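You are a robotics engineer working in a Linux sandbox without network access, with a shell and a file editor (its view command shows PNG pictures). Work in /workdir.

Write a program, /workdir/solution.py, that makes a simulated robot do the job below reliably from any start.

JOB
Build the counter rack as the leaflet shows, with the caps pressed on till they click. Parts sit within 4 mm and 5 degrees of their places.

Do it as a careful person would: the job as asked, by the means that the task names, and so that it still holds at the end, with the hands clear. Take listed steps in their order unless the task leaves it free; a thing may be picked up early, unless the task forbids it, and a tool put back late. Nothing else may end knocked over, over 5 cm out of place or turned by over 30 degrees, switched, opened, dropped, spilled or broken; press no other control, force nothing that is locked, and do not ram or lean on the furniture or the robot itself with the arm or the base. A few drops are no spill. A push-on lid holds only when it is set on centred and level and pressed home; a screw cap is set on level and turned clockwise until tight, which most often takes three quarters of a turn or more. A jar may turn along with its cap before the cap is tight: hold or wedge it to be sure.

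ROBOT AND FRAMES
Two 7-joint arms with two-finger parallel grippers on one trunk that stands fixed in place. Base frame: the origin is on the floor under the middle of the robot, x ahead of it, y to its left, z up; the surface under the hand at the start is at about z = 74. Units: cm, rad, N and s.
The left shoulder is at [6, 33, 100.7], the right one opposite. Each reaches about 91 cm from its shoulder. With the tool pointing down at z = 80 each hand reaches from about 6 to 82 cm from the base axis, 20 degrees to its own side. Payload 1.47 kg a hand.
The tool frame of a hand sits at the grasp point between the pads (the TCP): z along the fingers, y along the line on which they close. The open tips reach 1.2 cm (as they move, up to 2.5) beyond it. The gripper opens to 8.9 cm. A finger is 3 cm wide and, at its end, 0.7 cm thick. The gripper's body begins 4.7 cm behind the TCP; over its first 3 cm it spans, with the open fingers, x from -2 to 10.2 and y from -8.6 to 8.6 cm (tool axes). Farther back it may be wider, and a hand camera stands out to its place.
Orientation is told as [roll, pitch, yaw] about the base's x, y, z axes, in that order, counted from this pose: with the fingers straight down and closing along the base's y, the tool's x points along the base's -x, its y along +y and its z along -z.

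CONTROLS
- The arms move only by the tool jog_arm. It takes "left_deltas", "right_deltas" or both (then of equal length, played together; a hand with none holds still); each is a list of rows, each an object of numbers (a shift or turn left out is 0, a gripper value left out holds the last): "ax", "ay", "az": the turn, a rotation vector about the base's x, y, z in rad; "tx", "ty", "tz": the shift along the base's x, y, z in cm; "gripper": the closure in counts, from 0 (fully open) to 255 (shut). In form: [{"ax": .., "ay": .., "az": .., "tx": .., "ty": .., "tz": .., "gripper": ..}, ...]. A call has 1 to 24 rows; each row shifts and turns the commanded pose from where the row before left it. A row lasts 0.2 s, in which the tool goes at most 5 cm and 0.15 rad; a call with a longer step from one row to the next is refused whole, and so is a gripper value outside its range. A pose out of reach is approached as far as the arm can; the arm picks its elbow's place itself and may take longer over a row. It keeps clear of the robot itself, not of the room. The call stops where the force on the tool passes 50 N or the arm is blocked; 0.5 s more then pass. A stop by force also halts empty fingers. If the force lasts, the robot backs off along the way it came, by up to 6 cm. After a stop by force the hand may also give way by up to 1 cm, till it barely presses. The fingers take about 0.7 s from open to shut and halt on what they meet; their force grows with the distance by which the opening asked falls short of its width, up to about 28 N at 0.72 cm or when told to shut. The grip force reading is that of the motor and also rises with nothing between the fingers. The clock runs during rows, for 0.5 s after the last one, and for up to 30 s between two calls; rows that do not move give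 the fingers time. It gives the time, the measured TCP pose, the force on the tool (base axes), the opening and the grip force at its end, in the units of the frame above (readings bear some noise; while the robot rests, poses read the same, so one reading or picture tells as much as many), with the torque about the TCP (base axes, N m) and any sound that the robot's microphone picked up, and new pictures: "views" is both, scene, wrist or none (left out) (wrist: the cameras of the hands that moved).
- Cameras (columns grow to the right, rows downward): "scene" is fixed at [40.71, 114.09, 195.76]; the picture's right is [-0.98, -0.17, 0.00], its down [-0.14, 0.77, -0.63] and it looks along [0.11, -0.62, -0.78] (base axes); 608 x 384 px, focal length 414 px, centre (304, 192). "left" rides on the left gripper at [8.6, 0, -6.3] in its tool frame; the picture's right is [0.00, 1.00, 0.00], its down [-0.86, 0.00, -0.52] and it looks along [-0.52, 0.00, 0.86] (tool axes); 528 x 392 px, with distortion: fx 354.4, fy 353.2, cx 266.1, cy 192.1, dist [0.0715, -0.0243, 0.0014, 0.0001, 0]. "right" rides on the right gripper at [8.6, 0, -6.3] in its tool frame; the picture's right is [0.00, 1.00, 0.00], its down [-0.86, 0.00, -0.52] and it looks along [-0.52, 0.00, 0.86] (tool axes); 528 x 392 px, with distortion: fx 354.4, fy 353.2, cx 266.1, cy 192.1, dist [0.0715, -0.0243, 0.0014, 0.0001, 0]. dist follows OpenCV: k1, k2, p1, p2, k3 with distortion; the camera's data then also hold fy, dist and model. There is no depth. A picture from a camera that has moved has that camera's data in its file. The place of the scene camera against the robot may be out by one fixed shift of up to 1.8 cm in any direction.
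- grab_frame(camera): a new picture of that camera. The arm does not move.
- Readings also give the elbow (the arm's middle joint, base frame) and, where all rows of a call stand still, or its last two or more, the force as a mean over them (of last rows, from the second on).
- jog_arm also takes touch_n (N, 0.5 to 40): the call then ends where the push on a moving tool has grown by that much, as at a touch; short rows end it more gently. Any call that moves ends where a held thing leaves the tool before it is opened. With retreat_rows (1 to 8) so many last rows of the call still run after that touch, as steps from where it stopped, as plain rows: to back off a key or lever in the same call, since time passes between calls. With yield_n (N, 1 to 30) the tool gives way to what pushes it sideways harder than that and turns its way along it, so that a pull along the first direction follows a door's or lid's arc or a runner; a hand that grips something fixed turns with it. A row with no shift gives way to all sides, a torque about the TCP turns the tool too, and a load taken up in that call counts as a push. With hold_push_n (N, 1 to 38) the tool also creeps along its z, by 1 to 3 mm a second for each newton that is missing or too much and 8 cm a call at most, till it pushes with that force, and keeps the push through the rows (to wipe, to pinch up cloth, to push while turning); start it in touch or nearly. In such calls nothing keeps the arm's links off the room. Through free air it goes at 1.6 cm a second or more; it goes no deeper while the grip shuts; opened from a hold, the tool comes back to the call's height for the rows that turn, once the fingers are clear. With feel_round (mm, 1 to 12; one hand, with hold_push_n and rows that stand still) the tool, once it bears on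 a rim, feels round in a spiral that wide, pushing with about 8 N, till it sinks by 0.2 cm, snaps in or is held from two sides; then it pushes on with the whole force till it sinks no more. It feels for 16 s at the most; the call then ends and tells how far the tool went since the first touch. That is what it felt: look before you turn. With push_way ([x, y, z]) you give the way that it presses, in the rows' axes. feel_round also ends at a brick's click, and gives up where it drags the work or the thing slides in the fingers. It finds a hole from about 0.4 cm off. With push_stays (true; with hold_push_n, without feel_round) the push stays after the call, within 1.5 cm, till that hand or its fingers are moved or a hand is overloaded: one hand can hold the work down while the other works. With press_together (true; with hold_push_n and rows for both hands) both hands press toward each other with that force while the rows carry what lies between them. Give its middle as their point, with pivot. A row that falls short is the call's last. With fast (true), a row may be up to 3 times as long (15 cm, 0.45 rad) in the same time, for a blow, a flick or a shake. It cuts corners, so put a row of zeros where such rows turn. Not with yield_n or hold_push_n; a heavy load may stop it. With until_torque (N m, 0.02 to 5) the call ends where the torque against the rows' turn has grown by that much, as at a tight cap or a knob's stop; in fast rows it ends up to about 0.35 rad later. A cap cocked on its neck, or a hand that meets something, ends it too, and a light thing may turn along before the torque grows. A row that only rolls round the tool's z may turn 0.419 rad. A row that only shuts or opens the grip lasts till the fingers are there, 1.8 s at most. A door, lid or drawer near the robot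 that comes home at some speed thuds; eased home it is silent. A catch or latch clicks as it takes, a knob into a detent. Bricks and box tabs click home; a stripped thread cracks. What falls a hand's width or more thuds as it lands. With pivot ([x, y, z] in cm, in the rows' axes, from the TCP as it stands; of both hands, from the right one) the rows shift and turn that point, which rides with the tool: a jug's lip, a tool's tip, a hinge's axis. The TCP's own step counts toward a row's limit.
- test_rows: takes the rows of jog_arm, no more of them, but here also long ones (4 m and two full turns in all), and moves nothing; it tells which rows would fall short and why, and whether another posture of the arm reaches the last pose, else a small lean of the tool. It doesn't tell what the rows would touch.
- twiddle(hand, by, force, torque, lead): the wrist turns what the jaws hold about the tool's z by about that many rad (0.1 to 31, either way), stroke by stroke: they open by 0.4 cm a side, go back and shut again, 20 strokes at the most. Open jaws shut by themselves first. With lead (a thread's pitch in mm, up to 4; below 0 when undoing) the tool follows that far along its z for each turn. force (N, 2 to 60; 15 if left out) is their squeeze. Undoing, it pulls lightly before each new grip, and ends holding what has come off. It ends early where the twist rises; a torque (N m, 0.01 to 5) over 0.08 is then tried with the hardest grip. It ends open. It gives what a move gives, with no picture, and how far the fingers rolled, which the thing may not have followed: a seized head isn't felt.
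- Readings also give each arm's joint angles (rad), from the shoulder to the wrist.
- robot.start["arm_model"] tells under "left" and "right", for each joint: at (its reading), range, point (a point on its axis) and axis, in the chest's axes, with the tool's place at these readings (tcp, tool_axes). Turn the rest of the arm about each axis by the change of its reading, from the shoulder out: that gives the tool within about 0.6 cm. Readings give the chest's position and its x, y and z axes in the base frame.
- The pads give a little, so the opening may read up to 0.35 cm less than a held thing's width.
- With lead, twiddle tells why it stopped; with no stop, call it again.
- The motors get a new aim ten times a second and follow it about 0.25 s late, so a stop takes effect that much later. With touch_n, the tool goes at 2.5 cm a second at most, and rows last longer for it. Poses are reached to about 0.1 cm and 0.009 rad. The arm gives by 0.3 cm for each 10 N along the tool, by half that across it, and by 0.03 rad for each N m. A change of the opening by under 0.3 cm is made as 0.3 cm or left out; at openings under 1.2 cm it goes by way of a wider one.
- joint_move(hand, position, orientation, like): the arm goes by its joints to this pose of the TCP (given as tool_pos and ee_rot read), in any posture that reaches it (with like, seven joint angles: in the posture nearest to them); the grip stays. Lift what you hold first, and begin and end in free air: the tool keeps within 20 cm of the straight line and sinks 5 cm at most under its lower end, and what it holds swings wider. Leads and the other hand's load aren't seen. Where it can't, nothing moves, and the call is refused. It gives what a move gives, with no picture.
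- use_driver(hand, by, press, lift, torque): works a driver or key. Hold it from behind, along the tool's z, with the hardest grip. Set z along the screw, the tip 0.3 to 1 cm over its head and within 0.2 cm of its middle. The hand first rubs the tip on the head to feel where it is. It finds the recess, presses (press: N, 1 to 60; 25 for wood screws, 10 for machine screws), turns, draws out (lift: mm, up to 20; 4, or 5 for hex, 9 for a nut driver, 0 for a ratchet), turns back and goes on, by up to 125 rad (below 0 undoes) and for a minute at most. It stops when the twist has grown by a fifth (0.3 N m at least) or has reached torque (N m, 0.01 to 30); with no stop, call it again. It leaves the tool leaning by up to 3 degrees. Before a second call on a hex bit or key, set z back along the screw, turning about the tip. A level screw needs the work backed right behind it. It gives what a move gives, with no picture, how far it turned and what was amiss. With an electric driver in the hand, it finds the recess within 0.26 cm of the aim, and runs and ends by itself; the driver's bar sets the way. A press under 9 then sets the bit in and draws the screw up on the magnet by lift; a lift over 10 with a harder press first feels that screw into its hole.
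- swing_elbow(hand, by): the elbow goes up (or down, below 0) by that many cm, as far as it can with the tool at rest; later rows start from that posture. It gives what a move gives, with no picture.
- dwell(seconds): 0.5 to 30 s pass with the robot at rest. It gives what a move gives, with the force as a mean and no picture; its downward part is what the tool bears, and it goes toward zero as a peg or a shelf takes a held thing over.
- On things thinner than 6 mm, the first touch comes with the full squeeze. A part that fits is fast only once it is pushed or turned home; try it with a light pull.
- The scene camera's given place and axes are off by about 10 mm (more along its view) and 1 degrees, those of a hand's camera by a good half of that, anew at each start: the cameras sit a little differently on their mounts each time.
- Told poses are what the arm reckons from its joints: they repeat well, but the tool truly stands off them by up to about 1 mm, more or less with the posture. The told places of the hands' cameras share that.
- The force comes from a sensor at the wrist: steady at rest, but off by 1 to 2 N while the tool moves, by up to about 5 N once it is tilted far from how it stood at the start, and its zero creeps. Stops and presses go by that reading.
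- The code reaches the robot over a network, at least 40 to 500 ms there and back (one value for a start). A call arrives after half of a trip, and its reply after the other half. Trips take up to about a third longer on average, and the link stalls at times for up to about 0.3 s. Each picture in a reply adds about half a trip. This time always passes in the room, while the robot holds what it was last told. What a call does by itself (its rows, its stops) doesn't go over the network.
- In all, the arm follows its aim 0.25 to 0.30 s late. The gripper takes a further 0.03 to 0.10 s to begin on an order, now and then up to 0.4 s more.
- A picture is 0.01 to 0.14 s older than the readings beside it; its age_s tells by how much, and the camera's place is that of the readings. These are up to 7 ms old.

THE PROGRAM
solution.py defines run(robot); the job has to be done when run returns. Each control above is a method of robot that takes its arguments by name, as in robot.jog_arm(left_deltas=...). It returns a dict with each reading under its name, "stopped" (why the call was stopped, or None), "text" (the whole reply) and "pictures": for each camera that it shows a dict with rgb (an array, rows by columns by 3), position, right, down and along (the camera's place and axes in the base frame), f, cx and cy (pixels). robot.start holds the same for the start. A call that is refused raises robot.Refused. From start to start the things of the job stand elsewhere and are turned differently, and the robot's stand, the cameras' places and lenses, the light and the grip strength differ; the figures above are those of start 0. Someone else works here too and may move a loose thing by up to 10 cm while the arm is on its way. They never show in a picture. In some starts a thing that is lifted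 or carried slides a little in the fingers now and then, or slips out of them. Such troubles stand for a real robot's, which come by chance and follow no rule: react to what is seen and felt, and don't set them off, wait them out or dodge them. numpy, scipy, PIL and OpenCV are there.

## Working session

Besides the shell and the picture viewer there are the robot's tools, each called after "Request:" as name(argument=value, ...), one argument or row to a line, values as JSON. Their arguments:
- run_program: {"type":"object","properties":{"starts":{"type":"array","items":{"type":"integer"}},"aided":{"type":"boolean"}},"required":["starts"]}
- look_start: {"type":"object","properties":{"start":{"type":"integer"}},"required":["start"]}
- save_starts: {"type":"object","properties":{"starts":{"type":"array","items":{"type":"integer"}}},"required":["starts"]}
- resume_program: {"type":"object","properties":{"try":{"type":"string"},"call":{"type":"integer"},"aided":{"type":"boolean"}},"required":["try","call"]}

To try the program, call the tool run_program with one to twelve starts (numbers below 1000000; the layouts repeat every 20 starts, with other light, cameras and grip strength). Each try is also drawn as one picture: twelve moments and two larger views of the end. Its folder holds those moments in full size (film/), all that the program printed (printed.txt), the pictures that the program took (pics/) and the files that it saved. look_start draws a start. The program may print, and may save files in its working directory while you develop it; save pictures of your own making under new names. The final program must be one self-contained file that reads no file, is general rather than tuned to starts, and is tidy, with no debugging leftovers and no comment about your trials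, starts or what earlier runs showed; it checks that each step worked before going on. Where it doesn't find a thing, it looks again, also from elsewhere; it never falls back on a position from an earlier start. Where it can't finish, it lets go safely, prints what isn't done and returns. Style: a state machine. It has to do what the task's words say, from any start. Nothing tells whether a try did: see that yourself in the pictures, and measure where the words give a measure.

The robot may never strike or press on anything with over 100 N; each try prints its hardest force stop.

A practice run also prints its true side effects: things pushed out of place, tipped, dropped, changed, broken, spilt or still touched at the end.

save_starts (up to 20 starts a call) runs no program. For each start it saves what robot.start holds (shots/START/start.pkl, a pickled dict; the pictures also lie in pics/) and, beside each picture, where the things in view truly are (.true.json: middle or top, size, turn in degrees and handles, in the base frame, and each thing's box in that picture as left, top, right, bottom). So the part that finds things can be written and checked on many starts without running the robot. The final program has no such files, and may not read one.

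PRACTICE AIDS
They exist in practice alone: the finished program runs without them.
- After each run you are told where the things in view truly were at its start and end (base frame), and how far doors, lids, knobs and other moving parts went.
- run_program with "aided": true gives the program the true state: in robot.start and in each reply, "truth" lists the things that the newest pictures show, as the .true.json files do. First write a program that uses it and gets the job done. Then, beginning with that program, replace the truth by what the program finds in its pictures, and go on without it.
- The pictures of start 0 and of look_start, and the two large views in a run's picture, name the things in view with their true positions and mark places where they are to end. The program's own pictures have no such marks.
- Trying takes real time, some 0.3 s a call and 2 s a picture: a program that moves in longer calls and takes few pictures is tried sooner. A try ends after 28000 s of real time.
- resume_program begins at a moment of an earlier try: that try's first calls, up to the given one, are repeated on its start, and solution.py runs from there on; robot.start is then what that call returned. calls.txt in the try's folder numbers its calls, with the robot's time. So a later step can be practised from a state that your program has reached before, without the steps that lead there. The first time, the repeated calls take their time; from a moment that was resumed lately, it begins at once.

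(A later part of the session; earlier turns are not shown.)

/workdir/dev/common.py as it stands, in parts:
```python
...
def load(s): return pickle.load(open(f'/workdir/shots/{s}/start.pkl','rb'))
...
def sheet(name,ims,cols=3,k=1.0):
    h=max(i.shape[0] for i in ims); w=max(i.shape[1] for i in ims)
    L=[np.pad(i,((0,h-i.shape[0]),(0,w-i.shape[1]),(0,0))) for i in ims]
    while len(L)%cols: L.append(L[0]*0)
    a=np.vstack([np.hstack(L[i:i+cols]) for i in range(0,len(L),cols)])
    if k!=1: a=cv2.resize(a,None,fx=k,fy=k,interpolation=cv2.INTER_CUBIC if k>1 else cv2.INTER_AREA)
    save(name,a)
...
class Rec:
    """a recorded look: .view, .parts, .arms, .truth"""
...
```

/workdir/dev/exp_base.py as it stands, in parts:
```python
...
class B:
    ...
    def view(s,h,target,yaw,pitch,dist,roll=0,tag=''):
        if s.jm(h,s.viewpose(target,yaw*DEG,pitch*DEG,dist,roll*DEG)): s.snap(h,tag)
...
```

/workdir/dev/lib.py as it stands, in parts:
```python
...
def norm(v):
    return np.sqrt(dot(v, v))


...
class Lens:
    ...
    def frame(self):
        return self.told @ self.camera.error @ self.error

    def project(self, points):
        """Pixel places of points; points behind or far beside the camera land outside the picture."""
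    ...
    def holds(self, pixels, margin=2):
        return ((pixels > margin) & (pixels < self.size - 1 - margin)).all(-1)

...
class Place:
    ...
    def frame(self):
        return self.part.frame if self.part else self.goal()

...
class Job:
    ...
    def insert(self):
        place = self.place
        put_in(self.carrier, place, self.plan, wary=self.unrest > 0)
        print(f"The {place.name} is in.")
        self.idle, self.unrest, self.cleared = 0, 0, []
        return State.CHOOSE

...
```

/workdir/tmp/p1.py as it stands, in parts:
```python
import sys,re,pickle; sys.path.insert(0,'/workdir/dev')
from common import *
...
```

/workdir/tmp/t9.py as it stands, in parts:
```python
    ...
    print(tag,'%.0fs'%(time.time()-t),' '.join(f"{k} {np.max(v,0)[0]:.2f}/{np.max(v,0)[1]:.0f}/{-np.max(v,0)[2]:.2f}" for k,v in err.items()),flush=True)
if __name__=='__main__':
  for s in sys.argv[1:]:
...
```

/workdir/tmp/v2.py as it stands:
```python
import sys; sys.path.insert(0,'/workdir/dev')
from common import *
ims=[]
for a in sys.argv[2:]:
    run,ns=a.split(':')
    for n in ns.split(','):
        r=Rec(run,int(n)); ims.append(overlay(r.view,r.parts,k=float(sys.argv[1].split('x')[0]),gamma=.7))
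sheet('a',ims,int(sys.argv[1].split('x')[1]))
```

View /workdir/tmp/a.png

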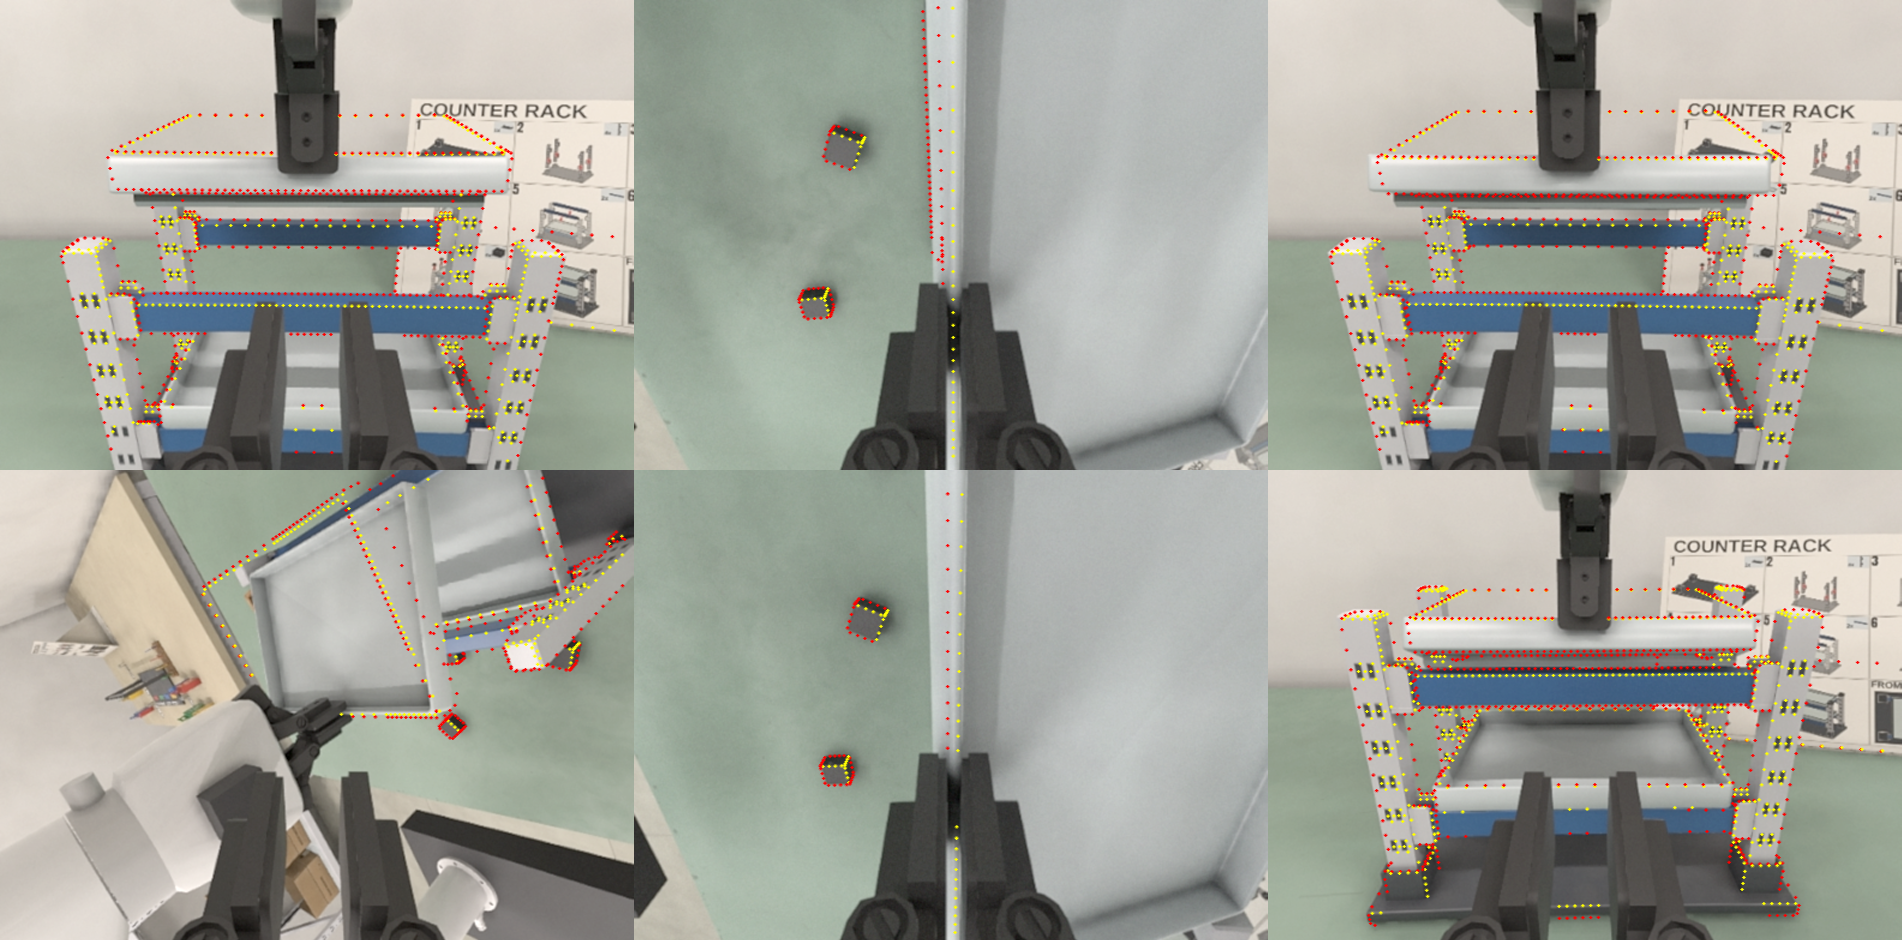

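```bash
cd /workdir && export OMP_NUM_THREADS=1 OPENBLAS_NUM_THREADS=1 && cat tmp/x_ramp.py; for s in 6 9 12; do echo == $s; grep -n -E "push(12|18|38)|heard|put .* cap" runs/013_start$s/log.txt | awk -F'] ' '{print}' | sed -e 's/  */ /g' -e 's/^[0-9]*:\[\([0-9]*\) [0-9]*s\]/\1/' | awk '$1>560 && $1<930' | cut -c1-230 | grep -v "move"; done; dev/sl 013_start9 703 724 160 " move "
```

```text
PRESS_FORCES = (10.0, 14.0, 18.0, 22.0, 26.0, 32.0, 38.0)
== 6
673 put left cap of the far left upright [72.71 18.53 95.4 ] cost 2.4 drop 0.0 z [ 0.25 0. -0.97]
696 jog L push18 -> [72.37 18.62 99.89] F [-2.8 0.5 17.7] op 0.0 
700 jog L push38 -> [ 72.75 18.57 100.08] F [-1.4 0.7 3.8] op 0.0 STOP stopped in row 8 (left hand): the arm was blocked; the commanded pose is now the measured one stops so far: 1
711 put right cap of the far right upright [72.82 -8.26 95.4 ] cost 2.1 drop 0.0 z [ 0.7 0.01 -0.71]
733 jog R push18 -> [71.19 -8.32 99.94] F [-2.8 1.6 17.8] op 0.0 stops so far: 1
737 jog R push38 -> [ 71.5 -8.24 100.07] F [-1.6 1.9 3. ] op 0.0 STOP stopped in row 8 (right hand): the arm was blocked; the commanded pose is now the measured one stops so far: 2
747 put left cap of the near left upright [59.31 18.51 95.39] cost 1.9 drop 0.0 z [ 0. 0.01 -1. ]
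770 jog L push18 -> [59.64 18.55 99.64] F [-2.3 1. 17.6] op 0.0 heard: snap|stops so far: 2
782 put left cap of the near right upright [59.52 -8.45 95.4 ] cost 2.2 drop 0.0 z [ 0. -0.5 -0.87]
802 jog L push18 -> [59.84 -7.42 99.96] F [-1.8 2.3 18.4] op 0.0 stops so far: 2
806 jog L push38 -> [60.19 -7.54 99.94] F [-1.9 3.8 37.7] op 0.0 stops so far: 2
== 9
696 put left cap of the far left upright [72.63 23.12 95.4 ] cost 2.4 drop 0.0 z [ 0.25 -0. -0.97]
719 jog L push18 -> [72.26 23.28 99.8 ] F [-0.9 -0.3 18.5] op 0.0 
723 jog L push38 -> [72.56 23.17 99.81] F [-2.6 0.3 38.2] op 0.0 
734 put right cap of the far right upright [72.67 -3.66 95.4 ] cost 2.7 drop 0.0 z [ 0.5 -0. -0.87]
781 put left cap of the far right upright [72.59 -3.56 95.4 ] cost 2.3 drop 0.0 z [ 0.5 0. -0.87]
814 jog L push18 -> [71.54 -3.73 99.91] F [-0.7 0.3 18.6] op 0.0 
818 jog L push38 -> [ 71.91 -4.35 100.06] F [1.2 0.1 2.9] op 0.0 STOP stopped in row 8 (left hand): the arm was blocked; the commanded pose is now the measured one stops so far: 2
828 put left cap of the near left upright [59.48 23.32 95.4 ] cost 2.7 drop 0.0 z [ 0. -0.87 -0.5 ]
851 jog L push18 -> [59.61 25.24 99.59] F [-2.8 0.3 17.6] op 0.0 heard: snap|stops so far: 2
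863 put left cap of the near right upright [59.6 -3.56 95.4 ] cost 2.5 drop 0.0 z [ 0. -0.5 -0.86]
908 put right cap of the near right upright [59.61 -3.57 95.4 ] cost 2.0 drop 0.0 z [-0. 0.5 -0.87]
928 jog R push12 -> [59.62 -4.84 99.63] F [2.7 0.8 7.1] op 2.69 the right tool went since the first touch: [-0.02, -0.07, -0.01]|stops so far: 2
== 12
610 put left cap of the far left upright [77.51 23.88 95.4 ] cost 2.6 drop 0.0 z [ 0.26 -0. -0.97]
626 jog L push12 -> [76.83 23.21 98.69] F [-0.5 0.8 2. ] op 2.69 STOP stopped in row 8 (left hand): it sank and bears again, or is held from two sides; the commanded pose is now the measured one the left tool went since the first 
636 jog L push18 -> [77.16 23.33 99.89] F [-3.2 1.5 18.3] op 0.0 
640 jog L push38 -> [ 77.45 23.39 100.02] F [-2.1 0.7 4.5] op 0.0 STOP stopped in row 8 (left hand): the arm was blocked; the commanded pose is now the measured one stops so far: 1
650 put right cap of the far right upright [77.68 -3.37 95.4 ] cost 2.9 drop 0.0 z [ 0.5 0. -0.87]
664 jog R G146 -> [76.78 -3.5 98.57] F [ 0.9 -0.3 -1. ] op 3.84 heard: snap|stops so far: 1
680 put left cap of the near left upright [64.62 23.55 95.4 ] cost 2.2 drop 0.0 z [-0.01 0. -1. ]
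705 jog L push18 -> [64.55 23.45 99.61] F [-1.7 1.4 18.6] op 0.0 heard: snap|stops so far: 1
717 put left cap of the near right upright [64.41 -3.4 95.4 ] cost 2.4 drop 0.0 z [ 0.26 0. -0.97]
743 jog L push18 -> [63.99 -3.38 99.91] F [-3.2 1.5 17.7] op 0.0 stops so far: 1
747 jog L push38 -> [64.18 -3.64 99.86] F [-5.2 2.4 38.1] op 0.0 stops so far: 1
706 load [702, 706] [.04 -.25 .04] [0 0 0] sup .61 n 34
707 work [.05 -.25 .1] [-.1 .3 0] err [.11 -.12 .01] tilt .7/0 err [.12 -.18 .05] tilt .1/0
708 jog L [-.09 .39 -.07 0 -.01 .02] -> [72.01 23.56 100.49] F [1.1 0 -.9] op 2.69 
709 jog L [0 0 -2.4] -> [72.1 23.48 98.58] F [.8 -.1 0] op 2.69 STOP stopped in row 8 (left hand) 
709 settle True height .13 -> .13 to end [-.1 .03 -.13] [-.2 0 .2]
710 jog L G146 -> [72.1 23.47 98.57] F [1. -.1 -.5] op 3.77 
711 jog L [-1.85 -.03 6.75] -> [70.22 23.49 105.26] F [1.1 .3 -.8] op 3.77 
713 seated [712, 713] [.01 -.02 .1] [.7 .1 .4] misfit .13 err [.11 -.08 .01] tilt .8/0
714 jog L G255 -> [70.23 23.47 105.26] F [.7 .3 -.7] op .0 
715 jog L [1.91 -.11 -3.18] -> [72.18 23.36 102.1] F [.9 -.5 -.4] op .0 
716 jog L [0 0 -4.] -> [72.17 23.35 99.99] F [.5 .1 .1] op .0 STOP stopped in row 4 (left hand) 
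717 jog L push10 -> [72.19 23.33 99.82] F [-.3 -.2 10.4] op .0 
718 jog L push14 -> [72.26 23.29 99.81] F [-.8 0 14.4] op .0 
719 jog L push18 -> [72.26 23.28 99.8] F [-.9 -.3 18.5] op .0 
720 jog L push22 -> [72.38 23.25 99.8] F [-1.6 -.1 22.8] op .0 
721 jog L push26 -> [72.43 23.22 99.8] F [-1.8 0 26.9] op .0 
722 jog L push32 -> [72.48 23.17 99.81] F [-1.9 0 31.7] op .0 
723 jog L push38 -> [72.56 23.17 99.81] F [-2.6 .3 38.2] op .0 
724 jog L [-.39 .17 2.35 .01 .04 0] -> [71.86 23.41 99.76] F [.7 -1.1 13.6] op .0 
```

```bash
cd /workdir && export OMP_NUM_THREADS=1 OPENBLAS_NUM_THREADS=1 && cat > tmp/c1.py <<'E'
import sys,glob,pickle,os
for s,lo in ((6,670),(9,690),(12,600)):
    print('==',s); last={}
    for n in sorted(int(os.path.basename(f)[:-4]) for f in glob.glob(f'runs/013_start{s}/rec/*.pkl')):
        if n<lo or n>1000: continue
        T=pickle.load(open(f'runs/013_start{s}/rec/{n}.pkl','rb'))['truth'] or []
        for t in T:
            if t['name']=='upright cap' and 96<t['centre'][2]<97.3:
                k=(round(t['centre'][0]/6),round(t['centre'][1]/12)); 
                u=[x for x in T if x['name']=='rack upright' and abs(x['centre'][0]-t['centre'][0])<1 and abs(x['centre'][1]-t['centre'][1])<2]
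                v=(t['centre'],t['tilt'],t['yaw'])
                if last.get(k)!=v: print(n,v,[(x['centre'],x['tilt'],x['yaw']) for x in u]); last[k]=v
print(t)
E
python3 tmp/c1.py; grep -h -E "push|heard" runs/012_start*/log.txt | sed -e 's/  */ /g' | cut -c1-200
```

```text
== 6
689 ([72.6, 18.4, 96.4], 0, 90.0) [([72.5, 17.8, 85.9], 0, -90.0)]
707 ([73.1, 18.3, 96.5], 2, 91.0) [([72.8, 17.7, 86.0], 2, -90.0)]
726 ([73.0, 18.4, 96.5], 1, 91.0) [([72.7, 17.7, 86.0], 1, -90.0)]
726 ([72.5, -8.4, 96.4], 0, -91.0) [([72.5, -7.8, 85.9], 0, 90.0)]
743 ([72.5, 18.3, 96.4], 0, 91.0) [([72.5, 17.7, 85.9], 0, -89.0)]
743 ([72.7, -8.4, 96.4], 1, -91.0) [([72.6, -7.8, 86.0], 1, 90.0)]
763 ([59.5, 18.5, 96.4], 0, 179.0) [([59.5, 17.8, 85.9], 0, -90.0)]
763 ([72.6, -8.4, 96.4], 0, -91.0) [([72.6, -7.8, 86.0], 0, 90.0)]
778 ([59.5, 18.4, 96.3], 0, 180.0) [([59.5, 17.8, 85.9], 0, -90.0)]
778 ([72.5, 18.4, 96.4], 0, 91.0) [([72.5, 17.7, 85.9], 0, -89.0)]
795 ([59.5, -8.6, 96.4], 0, -90.0) [([59.5, -7.8, 85.9], 0, 90.0)]
795 ([72.5, -8.4, 96.4], 0, -91.0) [([72.5, -7.8, 85.9], 0, 89.0)]
812 ([59.5, 18.3, 96.3], 1, 180.0) [([59.5, 17.7, 85.9], 1, -90.0)]
812 ([59.6, -8.5, 96.4], 0, -90.0) [([59.5, -7.8, 85.9], 0, 90.0)]
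812 ([72.5, -8.3, 96.4], 0, -91.0) [([72.5, -7.8, 85.9], 0, 90.0)]
== 9
712 ([72.6, 23.4, 96.4], 0, 0.0) [([72.5, 22.8, 85.9], 0, -89.0)]
730 ([72.5, 23.4, 96.4], 0, 0.0) [([72.5, 22.8, 85.9], 0, -90.0)]
807 ([72.6, -3.4, 96.4], 0, 179.0) [([72.6, -2.8, 85.9], 0, 90.0)]
824 ([72.5, -3.4, 96.4], 0, -180.0) [([72.5, -2.8, 85.9], 0, 90.0)]
824 ([72.5, 23.5, 96.4], 0, 0.0) [([72.5, 22.8, 85.9], 0, -90.0)]
844 ([59.5, 23.5, 96.4], 0, 90.0) [([59.5, 22.8, 85.9], 0, -90.0)]
859 ([59.6, 23.4, 96.3], 0, 90.0) [([59.5, 22.8, 85.9], 0, -90.0)]
930 ([72.5, -3.3, 96.4], 0, 180.0) [([72.5, -2.7, 85.9], 0, 90.0)]
930 ([59.5, 23.5, 96.3], 0, 90.0) [([59.5, 22.8, 85.9], 0, -90.0)]
939 ([72.5, -3.4, 96.4], 0, 180.0) [([72.5, -2.8, 85.9], 0, 90.0)]
939 ([72.5, 23.4, 96.4], 0, 0.0) [([72.5, 22.8, 85.9], 0, -90.0)]
939 ([59.5, 23.4, 96.3], 0, 90.0) [([59.5, 22.8, 85.9], 0, -90.0)]
986 ([72.5, -3.3, 96.4], 0, 180.0) [([72.5, -2.7, 85.9], 0, 90.0)]
986 ([72.5, 23.5, 96.4], 0, 0.0) [([72.5, 22.8, 85.9], 0, -90.0)]
986 ([59.5, 23.5, 96.3], 0, 90.0) [([59.5, 22.8, 85.9], 0, -90.0)]
996 ([72.5, -3.4, 96.4], 0, 180.0) [([72.5, -2.8, 85.9], 0, 90.0)]
== 12
629 ([77.4, 23.3, 96.4], 1, 1.0) [([77.5, 22.7, 86.0], 1, -90.0)]
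646 ([77.8, 23.3, 96.4], 1, 1.0) [([77.6, 22.7, 86.0], 1, -90.0)]
666 ([77.5, -3.5, 96.4], 0, -180.0) [([77.5, -2.8, 85.9], 0, 90.0)]
666 ([77.7, 23.3, 96.4], 1, 1.0) [([77.6, 22.7, 86.0], 1, -90.0)]
676 ([77.5, -3.4, 96.4], 0, -180.0) [([77.5, -2.8, 85.9], 0, 90.0)]
676 ([77.6, 23.4, 96.4], 0, 1.0) [([77.6, 22.7, 86.0], 0, -89.0)]
698 ([64.4, 23.3, 96.4], 1, 91.0) [([64.5, 22.7, 86.0], 1, -90.0)]
698 ([77.5, -3.5, 96.4], 0, 180.0) [([77.5, -2.8, 85.9], 0, 90.0)]
698 ([77.7, 23.3, 96.4], 1, 1.0) [([77.6, 22.7, 86.0], 1, -90.0)]
713 ([64.4, 23.3, 96.3], 1, 91.0) [([64.5, 22.7, 86.0], 1, -90.0)]
713 ([77.6, 23.3, 96.4], 0, 1.0) [([77.6, 22.7, 85.9], 0, -89.0)]
736 ([64.5, -3.5, 96.4], 0, -179.0) [([64.5, -2.8, 85.9], 0, 91.0)]
753 ([64.4, -3.5, 96.4], 0, 179.0) [([64.5, -2.8, 86.0], 0, 90.0)]
753 ([64.5, 23.3, 96.3], 0, 91.0) [([64.5, 22.7, 85.9], 0, -90.0)]
753 ([77.7, -3.4, 96.5], 1, -180.0) [([77.6, -2.7, 86.0], 1, 90.0)]
753 ([77.5, 23.4, 96.4], 0, 1.0) [([77.5, 22.8, 85.9], 0, -89.0)]
{'name': 'counter rack leaflet', 'centre': [97.0, -15.4, 87.3], 'size': [42.0, 19.3, 26.5], 'yaw': -89.0, 'tilt': 0, 'foot_top_z': [74.0, 100.5]}
[73 152s] jog R push28 -> [71.88 3.75 98.31] F [-0.8 -0.9 26.5] op 2.73 heard: snap
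[74 156s] jog R push38 -> [72.16 3.6 96.4 ] F [-0.7 -0.3 2.6] op 2.68 STOP stopped in row 10 (right hand): the arm was blocked (hand on something outside); the commanded pose is now the measured one s
[105 229s] jog L push12 -> [59.51 3.87 92.46] F [-1.5 2.2 6.7] op 2.0 the left tool went since the first touch: [-0.02, -0.09, -0.14]|stops so far: 1
[134 284s] jog L push28 -> [59.62 4.15 97.88] F [-1.6 1.4 25.3] op 2.73 heard: snap|stops so far: 1
[135 286s] jog L push38 -> [59.74 4.17 94.6 ] F [-1.5 1.8 25.6] op 2.75 stops so far: 1
[74 154s] jog L push28 -> [71.99 23.49 98.24] F [ 0. 0.1 27. ] op 2.72 heard: snap
[75 157s] jog L push38 -> [72.23 23.52 96.44] F [ 2.6 0.7 30.4] op 2.69 
[152 297s] jog L push28 -> [59.86 23.44 98.22] F [-2.2 1.5 28. ] op 2.72 
[153 300s] jog L push38 -> [59.93 23.36 96.94] F [-3. 0.7 33.8] op 2.72 heard: snap
```

```bash
cd /workdir && export OMP_NUM_THREADS=1 OPENBLAS_NUM_THREADS=1 && dev/sl 013_start12 660 672 200 " move "; dev/sl 013_start9 896 935 200 " move "; python3 tmp/v2.py 1.2x3 013_start9:904,$(ls runs/013_start9/rec | sed 's/.pkl//' | sort -n | awk '$1>908' | head -5 | tr '\n' ',' | sed 's/,$//')
```

```text
660 load [657, 660] [-.42 .09 -.18] [0 -.1 0] sup .51 n 33
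661 work [-.3 .12 -.26] [0 0 0] err [.09 .14 0] tilt .0/0 err [.03 .12 .04] tilt .3/0
662 jog R [.18 -.06 .21] -> [76.76 -3.4 100.59] F [1.1 -.5 -1.1] op 2.69 stops so far: 1
663 jog R [0 0 -2.4] -> [76.79 -3.49 98.57] F [.8 -.5 3.3] op 2.69 stops so far: 1
663 settle True height .07 -> .07 to end [-.02 .06 -.07] [0 .1 .2]
664 jog R G146 -> [76.78 -3.5 98.57] F [.9 -.3 -1.] op 3.84 heard: snap|stops so far: 1
665 jog R [-3.49 .01 6.07] -> [73.22 -3.46 104.28] F [1.1 -.5 -1.2] op 3.84 stops so far: 1
667 seated [666, 667] [-.04 -.04 .1] [.1 -.9 -.7] misfit .16 err [.02 .12 0] tilt .7/0
668 jog R G255 -> [73.24 -3.48 104.27] F [1. -.6 -.9] op .0 stops so far: 1
669 jog R [3.27 .08 -2.32] -> [76.5 -3.34 101.94] F [1.2 -.8 -.9] op .0 stops so far: 1
670 jog R [0 0 -4.] -> [76.55 -3.3 100.3] F [1. -.5 -.4] op .0 STOP stopped in row 3 (right hand stops so far: 1
671 jog R [0 -.04 1.65 0 .01 0] -> [76.55 -3.38 101.89] F [1.1 -.6 -1.] op .0 stops so far: 1
672 jog R [-3.27 -.08 2.32] -> [73.3 -3.49 104.23] F [1.2 -.6 -1.] op .0 stops so far: 1
672 pick left cap [45.29 13.67 74.9] cost 3.2 at [0 0 2.78] z [0 0 -1.] y [0 1. 0] 2.7
901 stock [871, 901] c[68.7 -17.8 74.9]
901 pick right cap [68.72 -17.85 74.9] cost 3.9 at [-1.09 0 2.89] z [.5 0 -.87] y [0 -1. 0] 2.7
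903 jog R G74 -> [64.33 -20.58 83.82] F [2.5 -.2 -.5] op 6.29 stops so far: 2
904 loose cap [-.08 -.01 0] [0 0 .9] sup .85 n 16 err [-.06 -.15 0] tilt .0/180
905 jog R [1.32 .77 -2.77 0 0 .01] -> [65.69 -19.73 81.07] F [2.6 .1 -.3] op 6.29 stops so far: 2
906 jog R [2.04 1.26 -4.16] -> [67.76 -18.52 76.97] F [2.7 .5 -.5] op 6.29 stops so far: 2
907 jog R G255 -> [67.74 -18.51 76.95] F [2.5 .2 -.5] op 2.72 stops so far: 2
908 jog R [0 0 4.5] -> [67.74 -18.5 81.38] F [2.7 0 -1.] op 2.72 stops so far: 2
908 put right cap of the near right upright [59.61 -3.57 95.4] cost 2.0 drop .0 z [0 .5 -.87]
917 load [914, 917] [0 -.02 -.12] [.1 0 0] sup .66 n 20
918 work [.02 -.04 .03] [-.3 -.1 -.1] err [-.01 -.16 .08] tilt .5/180 err [.04 -.14 .05] tilt .1/0
919 jog R [-.05 -.06 .01] -> [59.54 -4.76 104.3] F [3.1 .3 -.5] op 2.69 stops so far: 2
920 jog R [0 0 -3.9] -> [59.56 -4.77 100.41] F [2.6 .5 .1] op 2.69 stops so far: 2
924 load [921, 924] [.03 .02 -.12] [.1 0 0] sup .62 n 25
925 work [-.01 .04 .01] [-.1 0 -.1] err [.03 -.13 .02] tilt .2/179 err [.01 -.07 .05] tilt .0/0
926 jog R [-.01 -.01 0] -> [59.56 -4.78 100.42] F [2.7 .8 -.7] op 2.69 stops so far: 2
927 jog R [0 0 -2.4] -> [59.62 -4.78 99.64] F [3. .3 .6] op 2.69 STOP stopped in row 5 (right hand stops so far: 2
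928 jog R push12 -> [59.62 -4.84 99.63] F [2.7 .8 7.1] op 2.69 the right tool went since the first touch: [-.02, -.07, -.01]|stops so far: 2
928 settle False height 1.34 -> 1.34 to end [-.09 .09 -1.34] [-.3 .2 1.]
929 jog R [-.07 .1 .77 0 0 .02] -> [59.41 -4.86 99.8] F [2.8 .7 -.6] op 2.69 stops so far: 2
933 load [930, 933] [-.01 -.04 -.06] [0 0 0] sup .57 n 28
934 work [-.02 .01 .04] [-.2 -.2 -.1] err [-.08 -.1 .03] tilt .6/180 err [-.05 -.04 .05] tilt .2/0
935 jog R [.13 .26 .6 .01 -.01 0] -> [59.56 -4.6 100.42] F [3.2 .5 -.9] op 2.69 stops so far: 2
```

```bash
cd /workdir && export OMP_NUM_THREADS=1 OPENBLAS_NUM_THREADS=1 && cat > tmp/z.py <<'E'
import sys; sys.path.insert(0,'/workdir/dev')
from common import *
import lib as L
def zoom(r,c,half=2.6,size=230,gamma=.6):
    v=r.view; p=v.project(np.array([c]))[0]; d=L.norm(v.frame[:3,3]-c); w=half*v.focal[0]/d
    if not v.holds(p): return None
    M=np.array([[2*w/size,0,p[0]-w],[0,2*w/size,p[1]-w]])
    im=cv2.warpAffine(v.rgb,M,(size,size),flags=cv2.INTER_CUBIC|cv2.WARP_INVERSE_MAP)
    im=(255*np.clip(im/255,0,1)**gamma).astype(np.uint8).copy(); cv2.putText(im,f'{d:.0f}',(4,16),0,.5,(255,0,0)); return im
if __name__=='__main__':
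    import glob,os
    ims=[]
    ns=sorted(int(os.path.basename(f)[:-4]) for f in glob.glob('runs/013_start9/rec/*.pkl'))
    for n in [n for n in ns if 870<n<935]:
        r=Rec('013_start9',n)
        T=[t for t in r.truth or [] if t['name']=='upright cap' and t['tilt']>170]
        if T:
            z=zoom(r,np.array(T[0]['centre']))
            if z is not None: ims.append(z)
    ims=ims[-14:]
    for run,n in (('013_start9',730),('013_start9',859),('013_start9',11),('013_start9',3),('013_start12',676),('013_start12',713),('013_start6',707)):
        r=Rec(run,n); T=[t for t in r.truth or [] if t['name']=='upright cap' and t['centre'][2]<76]
        T.sort(key=lambda t:L.norm(r.view.frame[:3,3]-t['centre'])); ims.append(zoom(r,np.array(T[0]['centre'])))
    sheet('a',[i for i in ims if i is not None],7)
E
python3 tmp/z.py
```

```text
(no output)
```

View /workdir/tmp/a.png

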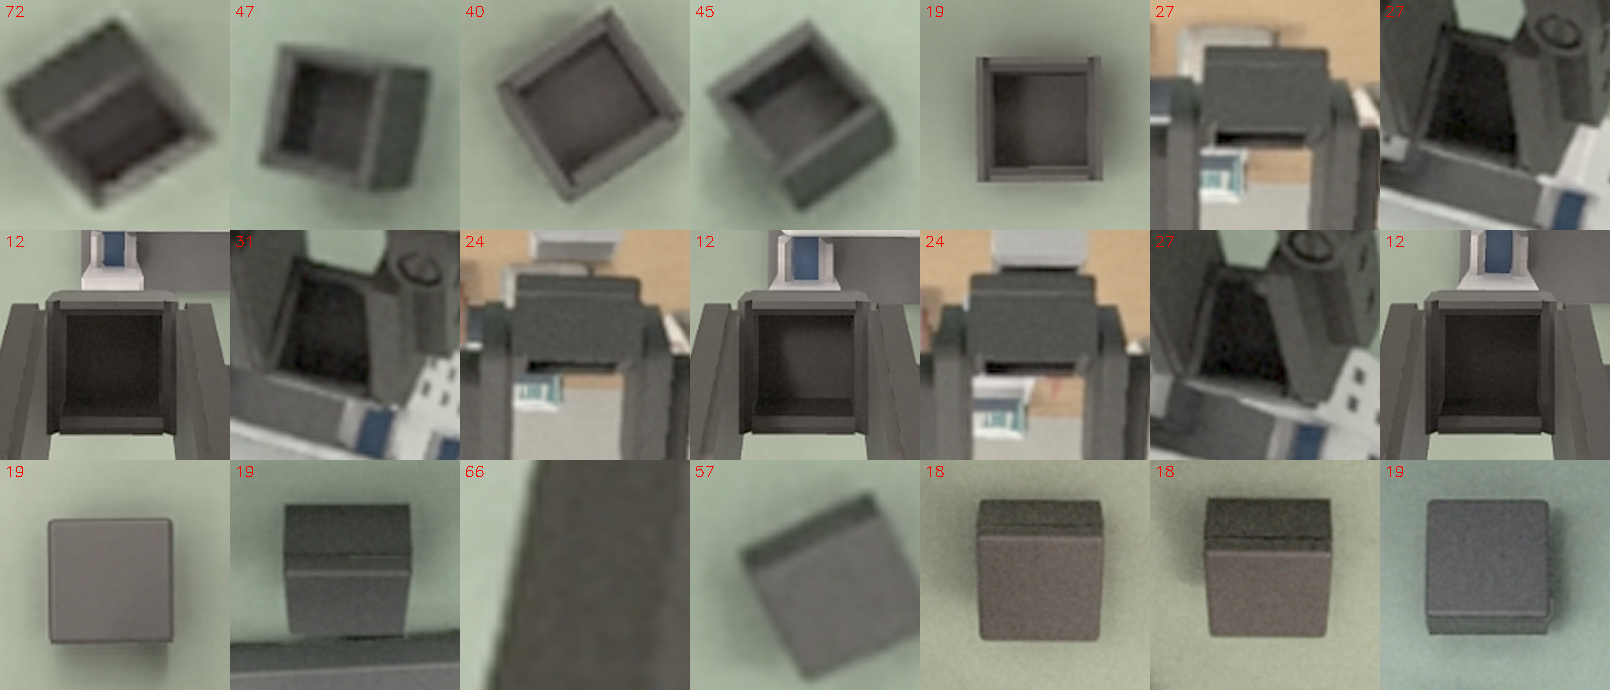

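```bash
cd /workdir && export OMP_NUM_THREADS=1 OPENBLAS_NUM_THREADS=1 && dev/sl 013_start6 222 234 200 " move "; dev/sl 013_start6 272 283 200 " move " | tail -7;  dev/sl 013_start6 360 380 200 " move " | head -9; echo; dev/sl 013_start12 216 232 200 " move "; echo; dev/sl 013_start18 184 211 200 " move "
```

```text
226 seated [222, 226] [0 .02 .26] [.1 -1.2 .1] misfit .27 err [.04 .04 .16] tilt 1.2/0
227 jog L [0 0 19.28] -> [66.75 9.1 101.86] F [-.3 -.1 -.5] op 3.32 
227 pick right beam [64.05 -23.42 75.1] cost 4.2 at [-2. 0 2.5] z [0 0 -1.] y [0 -1. 0] 1.4
230 jog R G157 -> [61.99 -23.43 85.57] F [-1. .6 -.8] op 3.44 
231 loose beam [-.16 .09 0] [0 0 0] sup .78 n 90 err [-.01 .17 0] tilt .0/0
232 jog R [-.16 .09 -3.2] -> [61.85 -23.36 82.37] F [-1.2 1. -1.] op 3.44 
233 jog R [0 0 -4.8] -> [61.92 -23.36 77.87] F [-.7 1. -.3] op 3.44 STOP stopped in row 5 (right hand 
233 !! PICK the beam did not come between the fingers sup .78 n 90
234 jog R [-.03 .04 4.53] -> [61.84 -23.3 82.37] F [-.8 .9 -.9] op 3.44 
275 pick right beam [64.03 -23.38 75.1] cost 4.5 at [-2. 0 2.5] z [0 0 -1.] y [0 -1. 0] 1.4
279 jog R G157 -> [62.04 -23.33 85.57] F [-1.3 .8 -1.1] op 3.44 
280 loose beam [-.01 .06 0] [0 0 0] sup .74 n 90 err [.12 .18 0] tilt .0/0
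281 jog R [-.01 .06 -3.2] -> [61.99 -23.33 82.4] F [-1.3 .8 -1.1] op 3.44 
282 jog R [0 0 -4.8] -> [62.03 -23.31 77.87] F [-1.4 .9 -.9] op 3.44 STOP stopped in row 5 (right hand 
282 !! PICK the beam did not come between the fingers sup .74 n 90
283 jog R [-.01 0 4.53] -> [62.03 -23.31 82.43] F [-.8 .8 -1.2] op 3.44 
363 stock [333, 363] b[64.1 -23.4 75.1]
363 pick right beam [65.18 -19.9 75.1] cost 4.5 at [-2. 0 2.5] z [0 0 -1.] y [0 -1. 0] 1.4
366 jog R G172 -> [63.15 -19.9 85.59] F [-.9 1.1 -1.2] op 2.92 
367 loose beam [-.01 .05 0] [0 0 0] sup .78 n 90 err [.07 .15 0] tilt .0/0
368 jog R [-.01 .05 -3.2] -> [63.16 -19.84 82.42] F [-.7 1.1 -1.3] op 2.92 
369 jog R [0 0 -4.8] -> [63.19 -19.85 77.61] F [-.5 1.1 -1.2] op 2.92 
370 jog R G255 -> [63.18 -19.86 77.6] F [-.7 1. -1.4] op 1.4 
371 jog R [0 0 4.5] -> [63.14 -19.88 82.14] F [-.4 1. -2.4] op 1.4 
371 put right lower near beam [59.58 5.13 81.2] cost 1.4 drop .0 z [0 0 -1.]

221 load [217, 221] [.09 -.87 -.03] [-.1 -.8 .1] sup .48 n 87
222 work [.01 -.9 -.02] [0 -1.3 0] err [-.1 -.74 -.05] tilt 1.6/1 err [-.12 .16 .05] tilt .3/0
222 settle False height .07 -> .06 to end [-.05 .86 -.06] [0 1.6 0]
223 jog R [0 0 3.9] -> [64.48 13.05 87.09] F [.5 -.2 -1.5] op 1.39 
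230 load [227, 230] [.19 .74 -.25] [.2 1. .5] sup .63 n 162
231 work [.05 .91 -.16] [.8 .5 .4] err [.01 .2 -.23] tilt 1.3/1 err [-.08 .18 .05] tilt .2/0
232 jog R [-.02 .04 .12 -.01 .01 -.01] -> [64.48 13.11 87.18] F [.6 -.3 -1.4] op 1.39 

186 jog R G212 -> [33.14 3.76 101.78] F [-.1 -.5 .2] op 1.52 
190 load [187, 190] [-.38 1.07 -.87] [.2 -.2 -.1] sup .53 n 137
191 work [-.32 1.16 -.79] [.1 .2 0] err [-.41 1.3 -.89] tilt 51.1/51
192 jog R G135 -> [51.39 -9.59 102.83] F [-.4 -.6 .1] op 4.24 
195 jog R [2.35 1.45 -2.49] -> [43.08 6.15 92.64] F [0 -.4 .4] op 4.24 
196 jog R [4.05 .45 -2.55] -> [47.13 6.53 90.1] F [-.3 -.5 .4] op 4.24 
197 jog R G255 -> [47.14 6.52 90.06] F [-1.5 -3.2 .6] op 2.2 
198 jog L G157 -> [45.88 12.42 86.63] F [.6 -.7 -1.] op 3.45 
199 jog L [2.52 5.69 5.03] -> [48.35 18.09 91.63] F [.6 -.9 -1.] op 3.45 
199 put right lower far beam [72.44 .15 81.2] cost 4.8 drop 1.2 z [1. .01 0]
203 jog R [0 0 -15.9] -> [67.09 -1.6 84.85] F [-.2 -.3 -.8] op 2.2 
206 jog L G212 -> [64.94 12.98 108.41] F [-.1 -.5 -.3] op 1.52 
209 load [207, 209] [-.02 -1.38 .03] [-.1 -.5 -.1] sup .59 n 107
210 work [-.02 -1.3 .07] [-.1 -.6 0] err [.02 .17 .02] tilt .5/0 err [-.02 .16 .05] tilt .2/0
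211 jog R [.06 1.38 -.06 0 .01 0] -> [67.11 -.19 84.78] F [-.2 -.2 -.9] op 2.2 
```

```bash
cd /workdir && export OMP_NUM_THREADS=1 OPENBLAS_NUM_THREADS=1 && python3 tmp/v2.py 1.5x2 013_start18:187,190 013_start12:217,221
```

```text
(no output)
```

View /workdir/tmp/a.png

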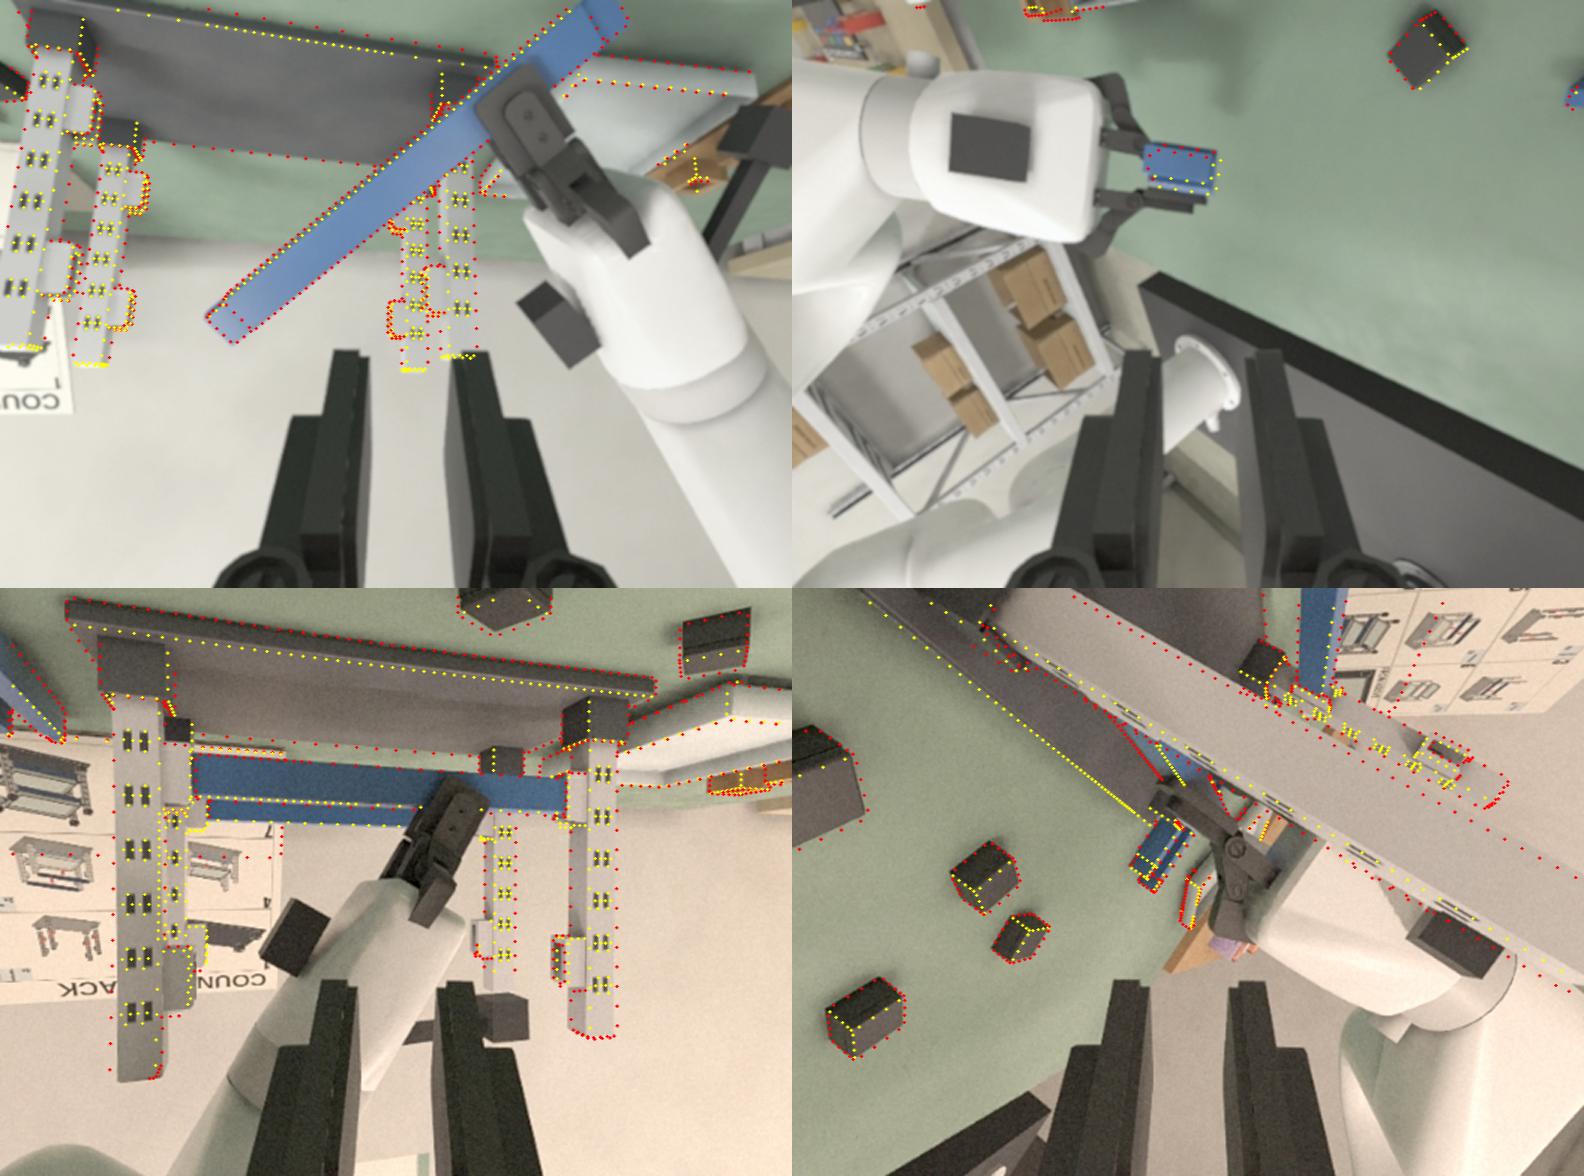

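```bash
cd /workdir && dev/sl 013_start0 448 456 200; for s in 0 2 6 9 12 18; do grep -E "put .* deck" -A400 runs/013_start$s/log.txt | awk '/put .* deck/{on=1} /G[0-9]+ /{if($0!~/G212/)on=0} on&&/ op 0\.[2-6]/{match($0,/op [0-9.]+/); v=substr($0,RSTART+3,RLENGTH-3); if(v!=l){printf "%s:%s ",$1,v; l=v}}'; echo; done; cat dev/src/50_collision.py | sed -n 1,80p
```

```text
448 jog L G255 -> [69.52 39.12 78.35] F [-1.5 .9 -1.4] op .29 
449 jog L [0 0 4.5] -> [69.53 39.2 82.83] F [-1.1 1.1 -3.7] op .33 
449 put left upper deck [70.83 4.98 92.17] cost 1.3 drop .0 z [0 0 -1.]
450 move R -> [63.61 -24.68 108.95] F [-.1 0 -.8] op 2.53 
451 move R -> [49.42 -55.18 115.61] F [.1 .1 -.5] op 2.53 
452 move L -> [65.66 53.2 106.06] F [-1. 1.1 -3.8] op .33 
453 move L -> [69.94 29.12 105.29] F [-.5 1. -3.9] op .4 
454 move L -> [63.74 5.05 104.07] F [-1.2 1.1 -3.6] op .4 
455 move R -> [70.33 -12.06 116.07] F [.2 .3 -.8] op 2.53 
456 jog R G212 -> [70.33 -12.07 116.09] F [.3 .4 -.9] op 1.52 
[247:0.33 [453:0.4 [463:0.44 
[248:0.32 
[416:0.32 
[217:0.31 [325:0.37 [335:0.31 [336:0.37 [353:0.31 [654:0.37 
[257:0.31 
[289:0.33 
# --------------------------------------------------------------------------------------
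# Distances between the robot and the things round it
# --------------------------------------------------------------------------------------

FAR = 4.0
Solid = namedtuple("Solid", "centres axes halves")


def solid(frame, boxes):
    """Boxes given in a frame, as centres, axes and half sizes in the parent frame."""
    return Solid(apply(frame, boxes.mean(2)), np.broadcast_to(frame[:3, :3], (len(boxes), 3, 3)),
                 np.diff(boxes)[..., 0] / 2)


def merged(solids):
    return Solid(*(np.concatenate(column) for column in zip(solid(pose(), np.zeros((0, 3, 2))), *solids)))


def grown(boxes, margin):
    return boxes + (-margin, margin)


def point_gaps(points, things):
    """Distance from each point to each box."""
    local = points @ things.axes.transpose(1, 0, 2).reshape(3, -1) - np.einsum("mi,mij->mj", things.centres, things.axes).ravel()
    return norm(np.maximum(np.abs(local) - things.halves.ravel(), 0).reshape(len(points), len(things.halves), 3))


def near(things, points, reach):
    """The boxes that may come within reach of the points."""
    extent = np.einsum("mij,mj->mi", np.abs(things.axes), things.halves) + reach
    keep = ((things.centres + extent > points.min(0)) & (things.centres - extent < points.max(0))).all(1)
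    return Solid(*(column[keep] for column in things))


def box_gaps(a, b):
    """Separation of boxes, pair by pair, along the best of their fifteen axes."""
    relative = a.axes.transpose(0, 2, 1) @ b.axes
    size = np.abs(relative)
    offset = np.einsum("nij,ni->nj", a.axes, b.centres - a.centres)
    gap = np.maximum((np.abs(offset) - a.halves - np.einsum("nij,nj->ni", size, b.halves)).max(1),
                     (np.abs(np.einsum("nij,ni->nj", relative, offset)) - b.halves
                      - np.einsum("nij,ni->nj", size, a.halves)).max(1))
    one, two = [1, 2, 0], [2, 0, 1]
    apart = (np.abs(offset[:, two, None] * relative[:, one] - offset[:, one, None] * relative[:, two])
             - a.halves[:, one, None] * size[:, two] - a.halves[:, two, None] * size[:, one]
             - b.halves[:, None, one] * size[:, :, two] - b.halves[:, None, two] * size[:, :, one])
    length = np.sqrt(np.maximum(1 - size ** 2, 1e-9))
    return np.maximum(gap, np.where(length > 0.02, apart / length, -FAR).max((1, 2)))


def table_gaps(frames, body):
    """For each frame, how high over the table it carries the body's lowest corner."""
    depth = dot(np.abs(np.einsum("nj,bjk->nbk", frames[:, 2, :3], body.axes)), body.halves)
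    return (frames[:, 2, :3] @ body.centres.T - depth).min(1) + frames[:, 2, 3] - TABLE


def body_gaps(frames, body, things):
    """For each frame, the least distance from the body's boxes, carried by it, to the things."""
    if len(frames) > 200 or not len(frames):
        return np.concatenate([np.zeros(0), *(body_gaps(frames[k:k + 200], body, things) for k in range(0, len(frames), 200))])
    centres = np.einsum("nij,bj->nbi", frames[:, :3, :3], body.centres) + frames[:, None, :3, 3]
    gaps, radii = np.full(len(frames), FAR), norm(body.halves)
    things = near(things, centres.reshape(-1, 3), radii.max() + FAR)
    if len(things.centres):
        rough = point_gaps(centres.reshape(-1, 3), things).reshape(len(frames), len(radii), -1)
        limit = np.minimum(gaps, (rough - body.halves.min(1)[:, None]).min((1, 2)))
        n, b, m = np.nonzero(rough - radii[:, None] < np.maximum(limit, 0)[:, None, None])
        own = Solid(centres[n, b], frames[n, :3, :3] @ body.axes[b], body.halves[b])
        np.minimum.at(gaps, n, box_gaps(own, Solid(*(column[m] for column in things))))
    return gaps


def hand_boxes(opening, widest=None):
    return np.vstack([grown(PALM, 0.25), finger_boxes(opening, widest)])


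def hand_solid(opening, widest=None):
    return solid(pose(), hand_boxes(opening, widest))
```

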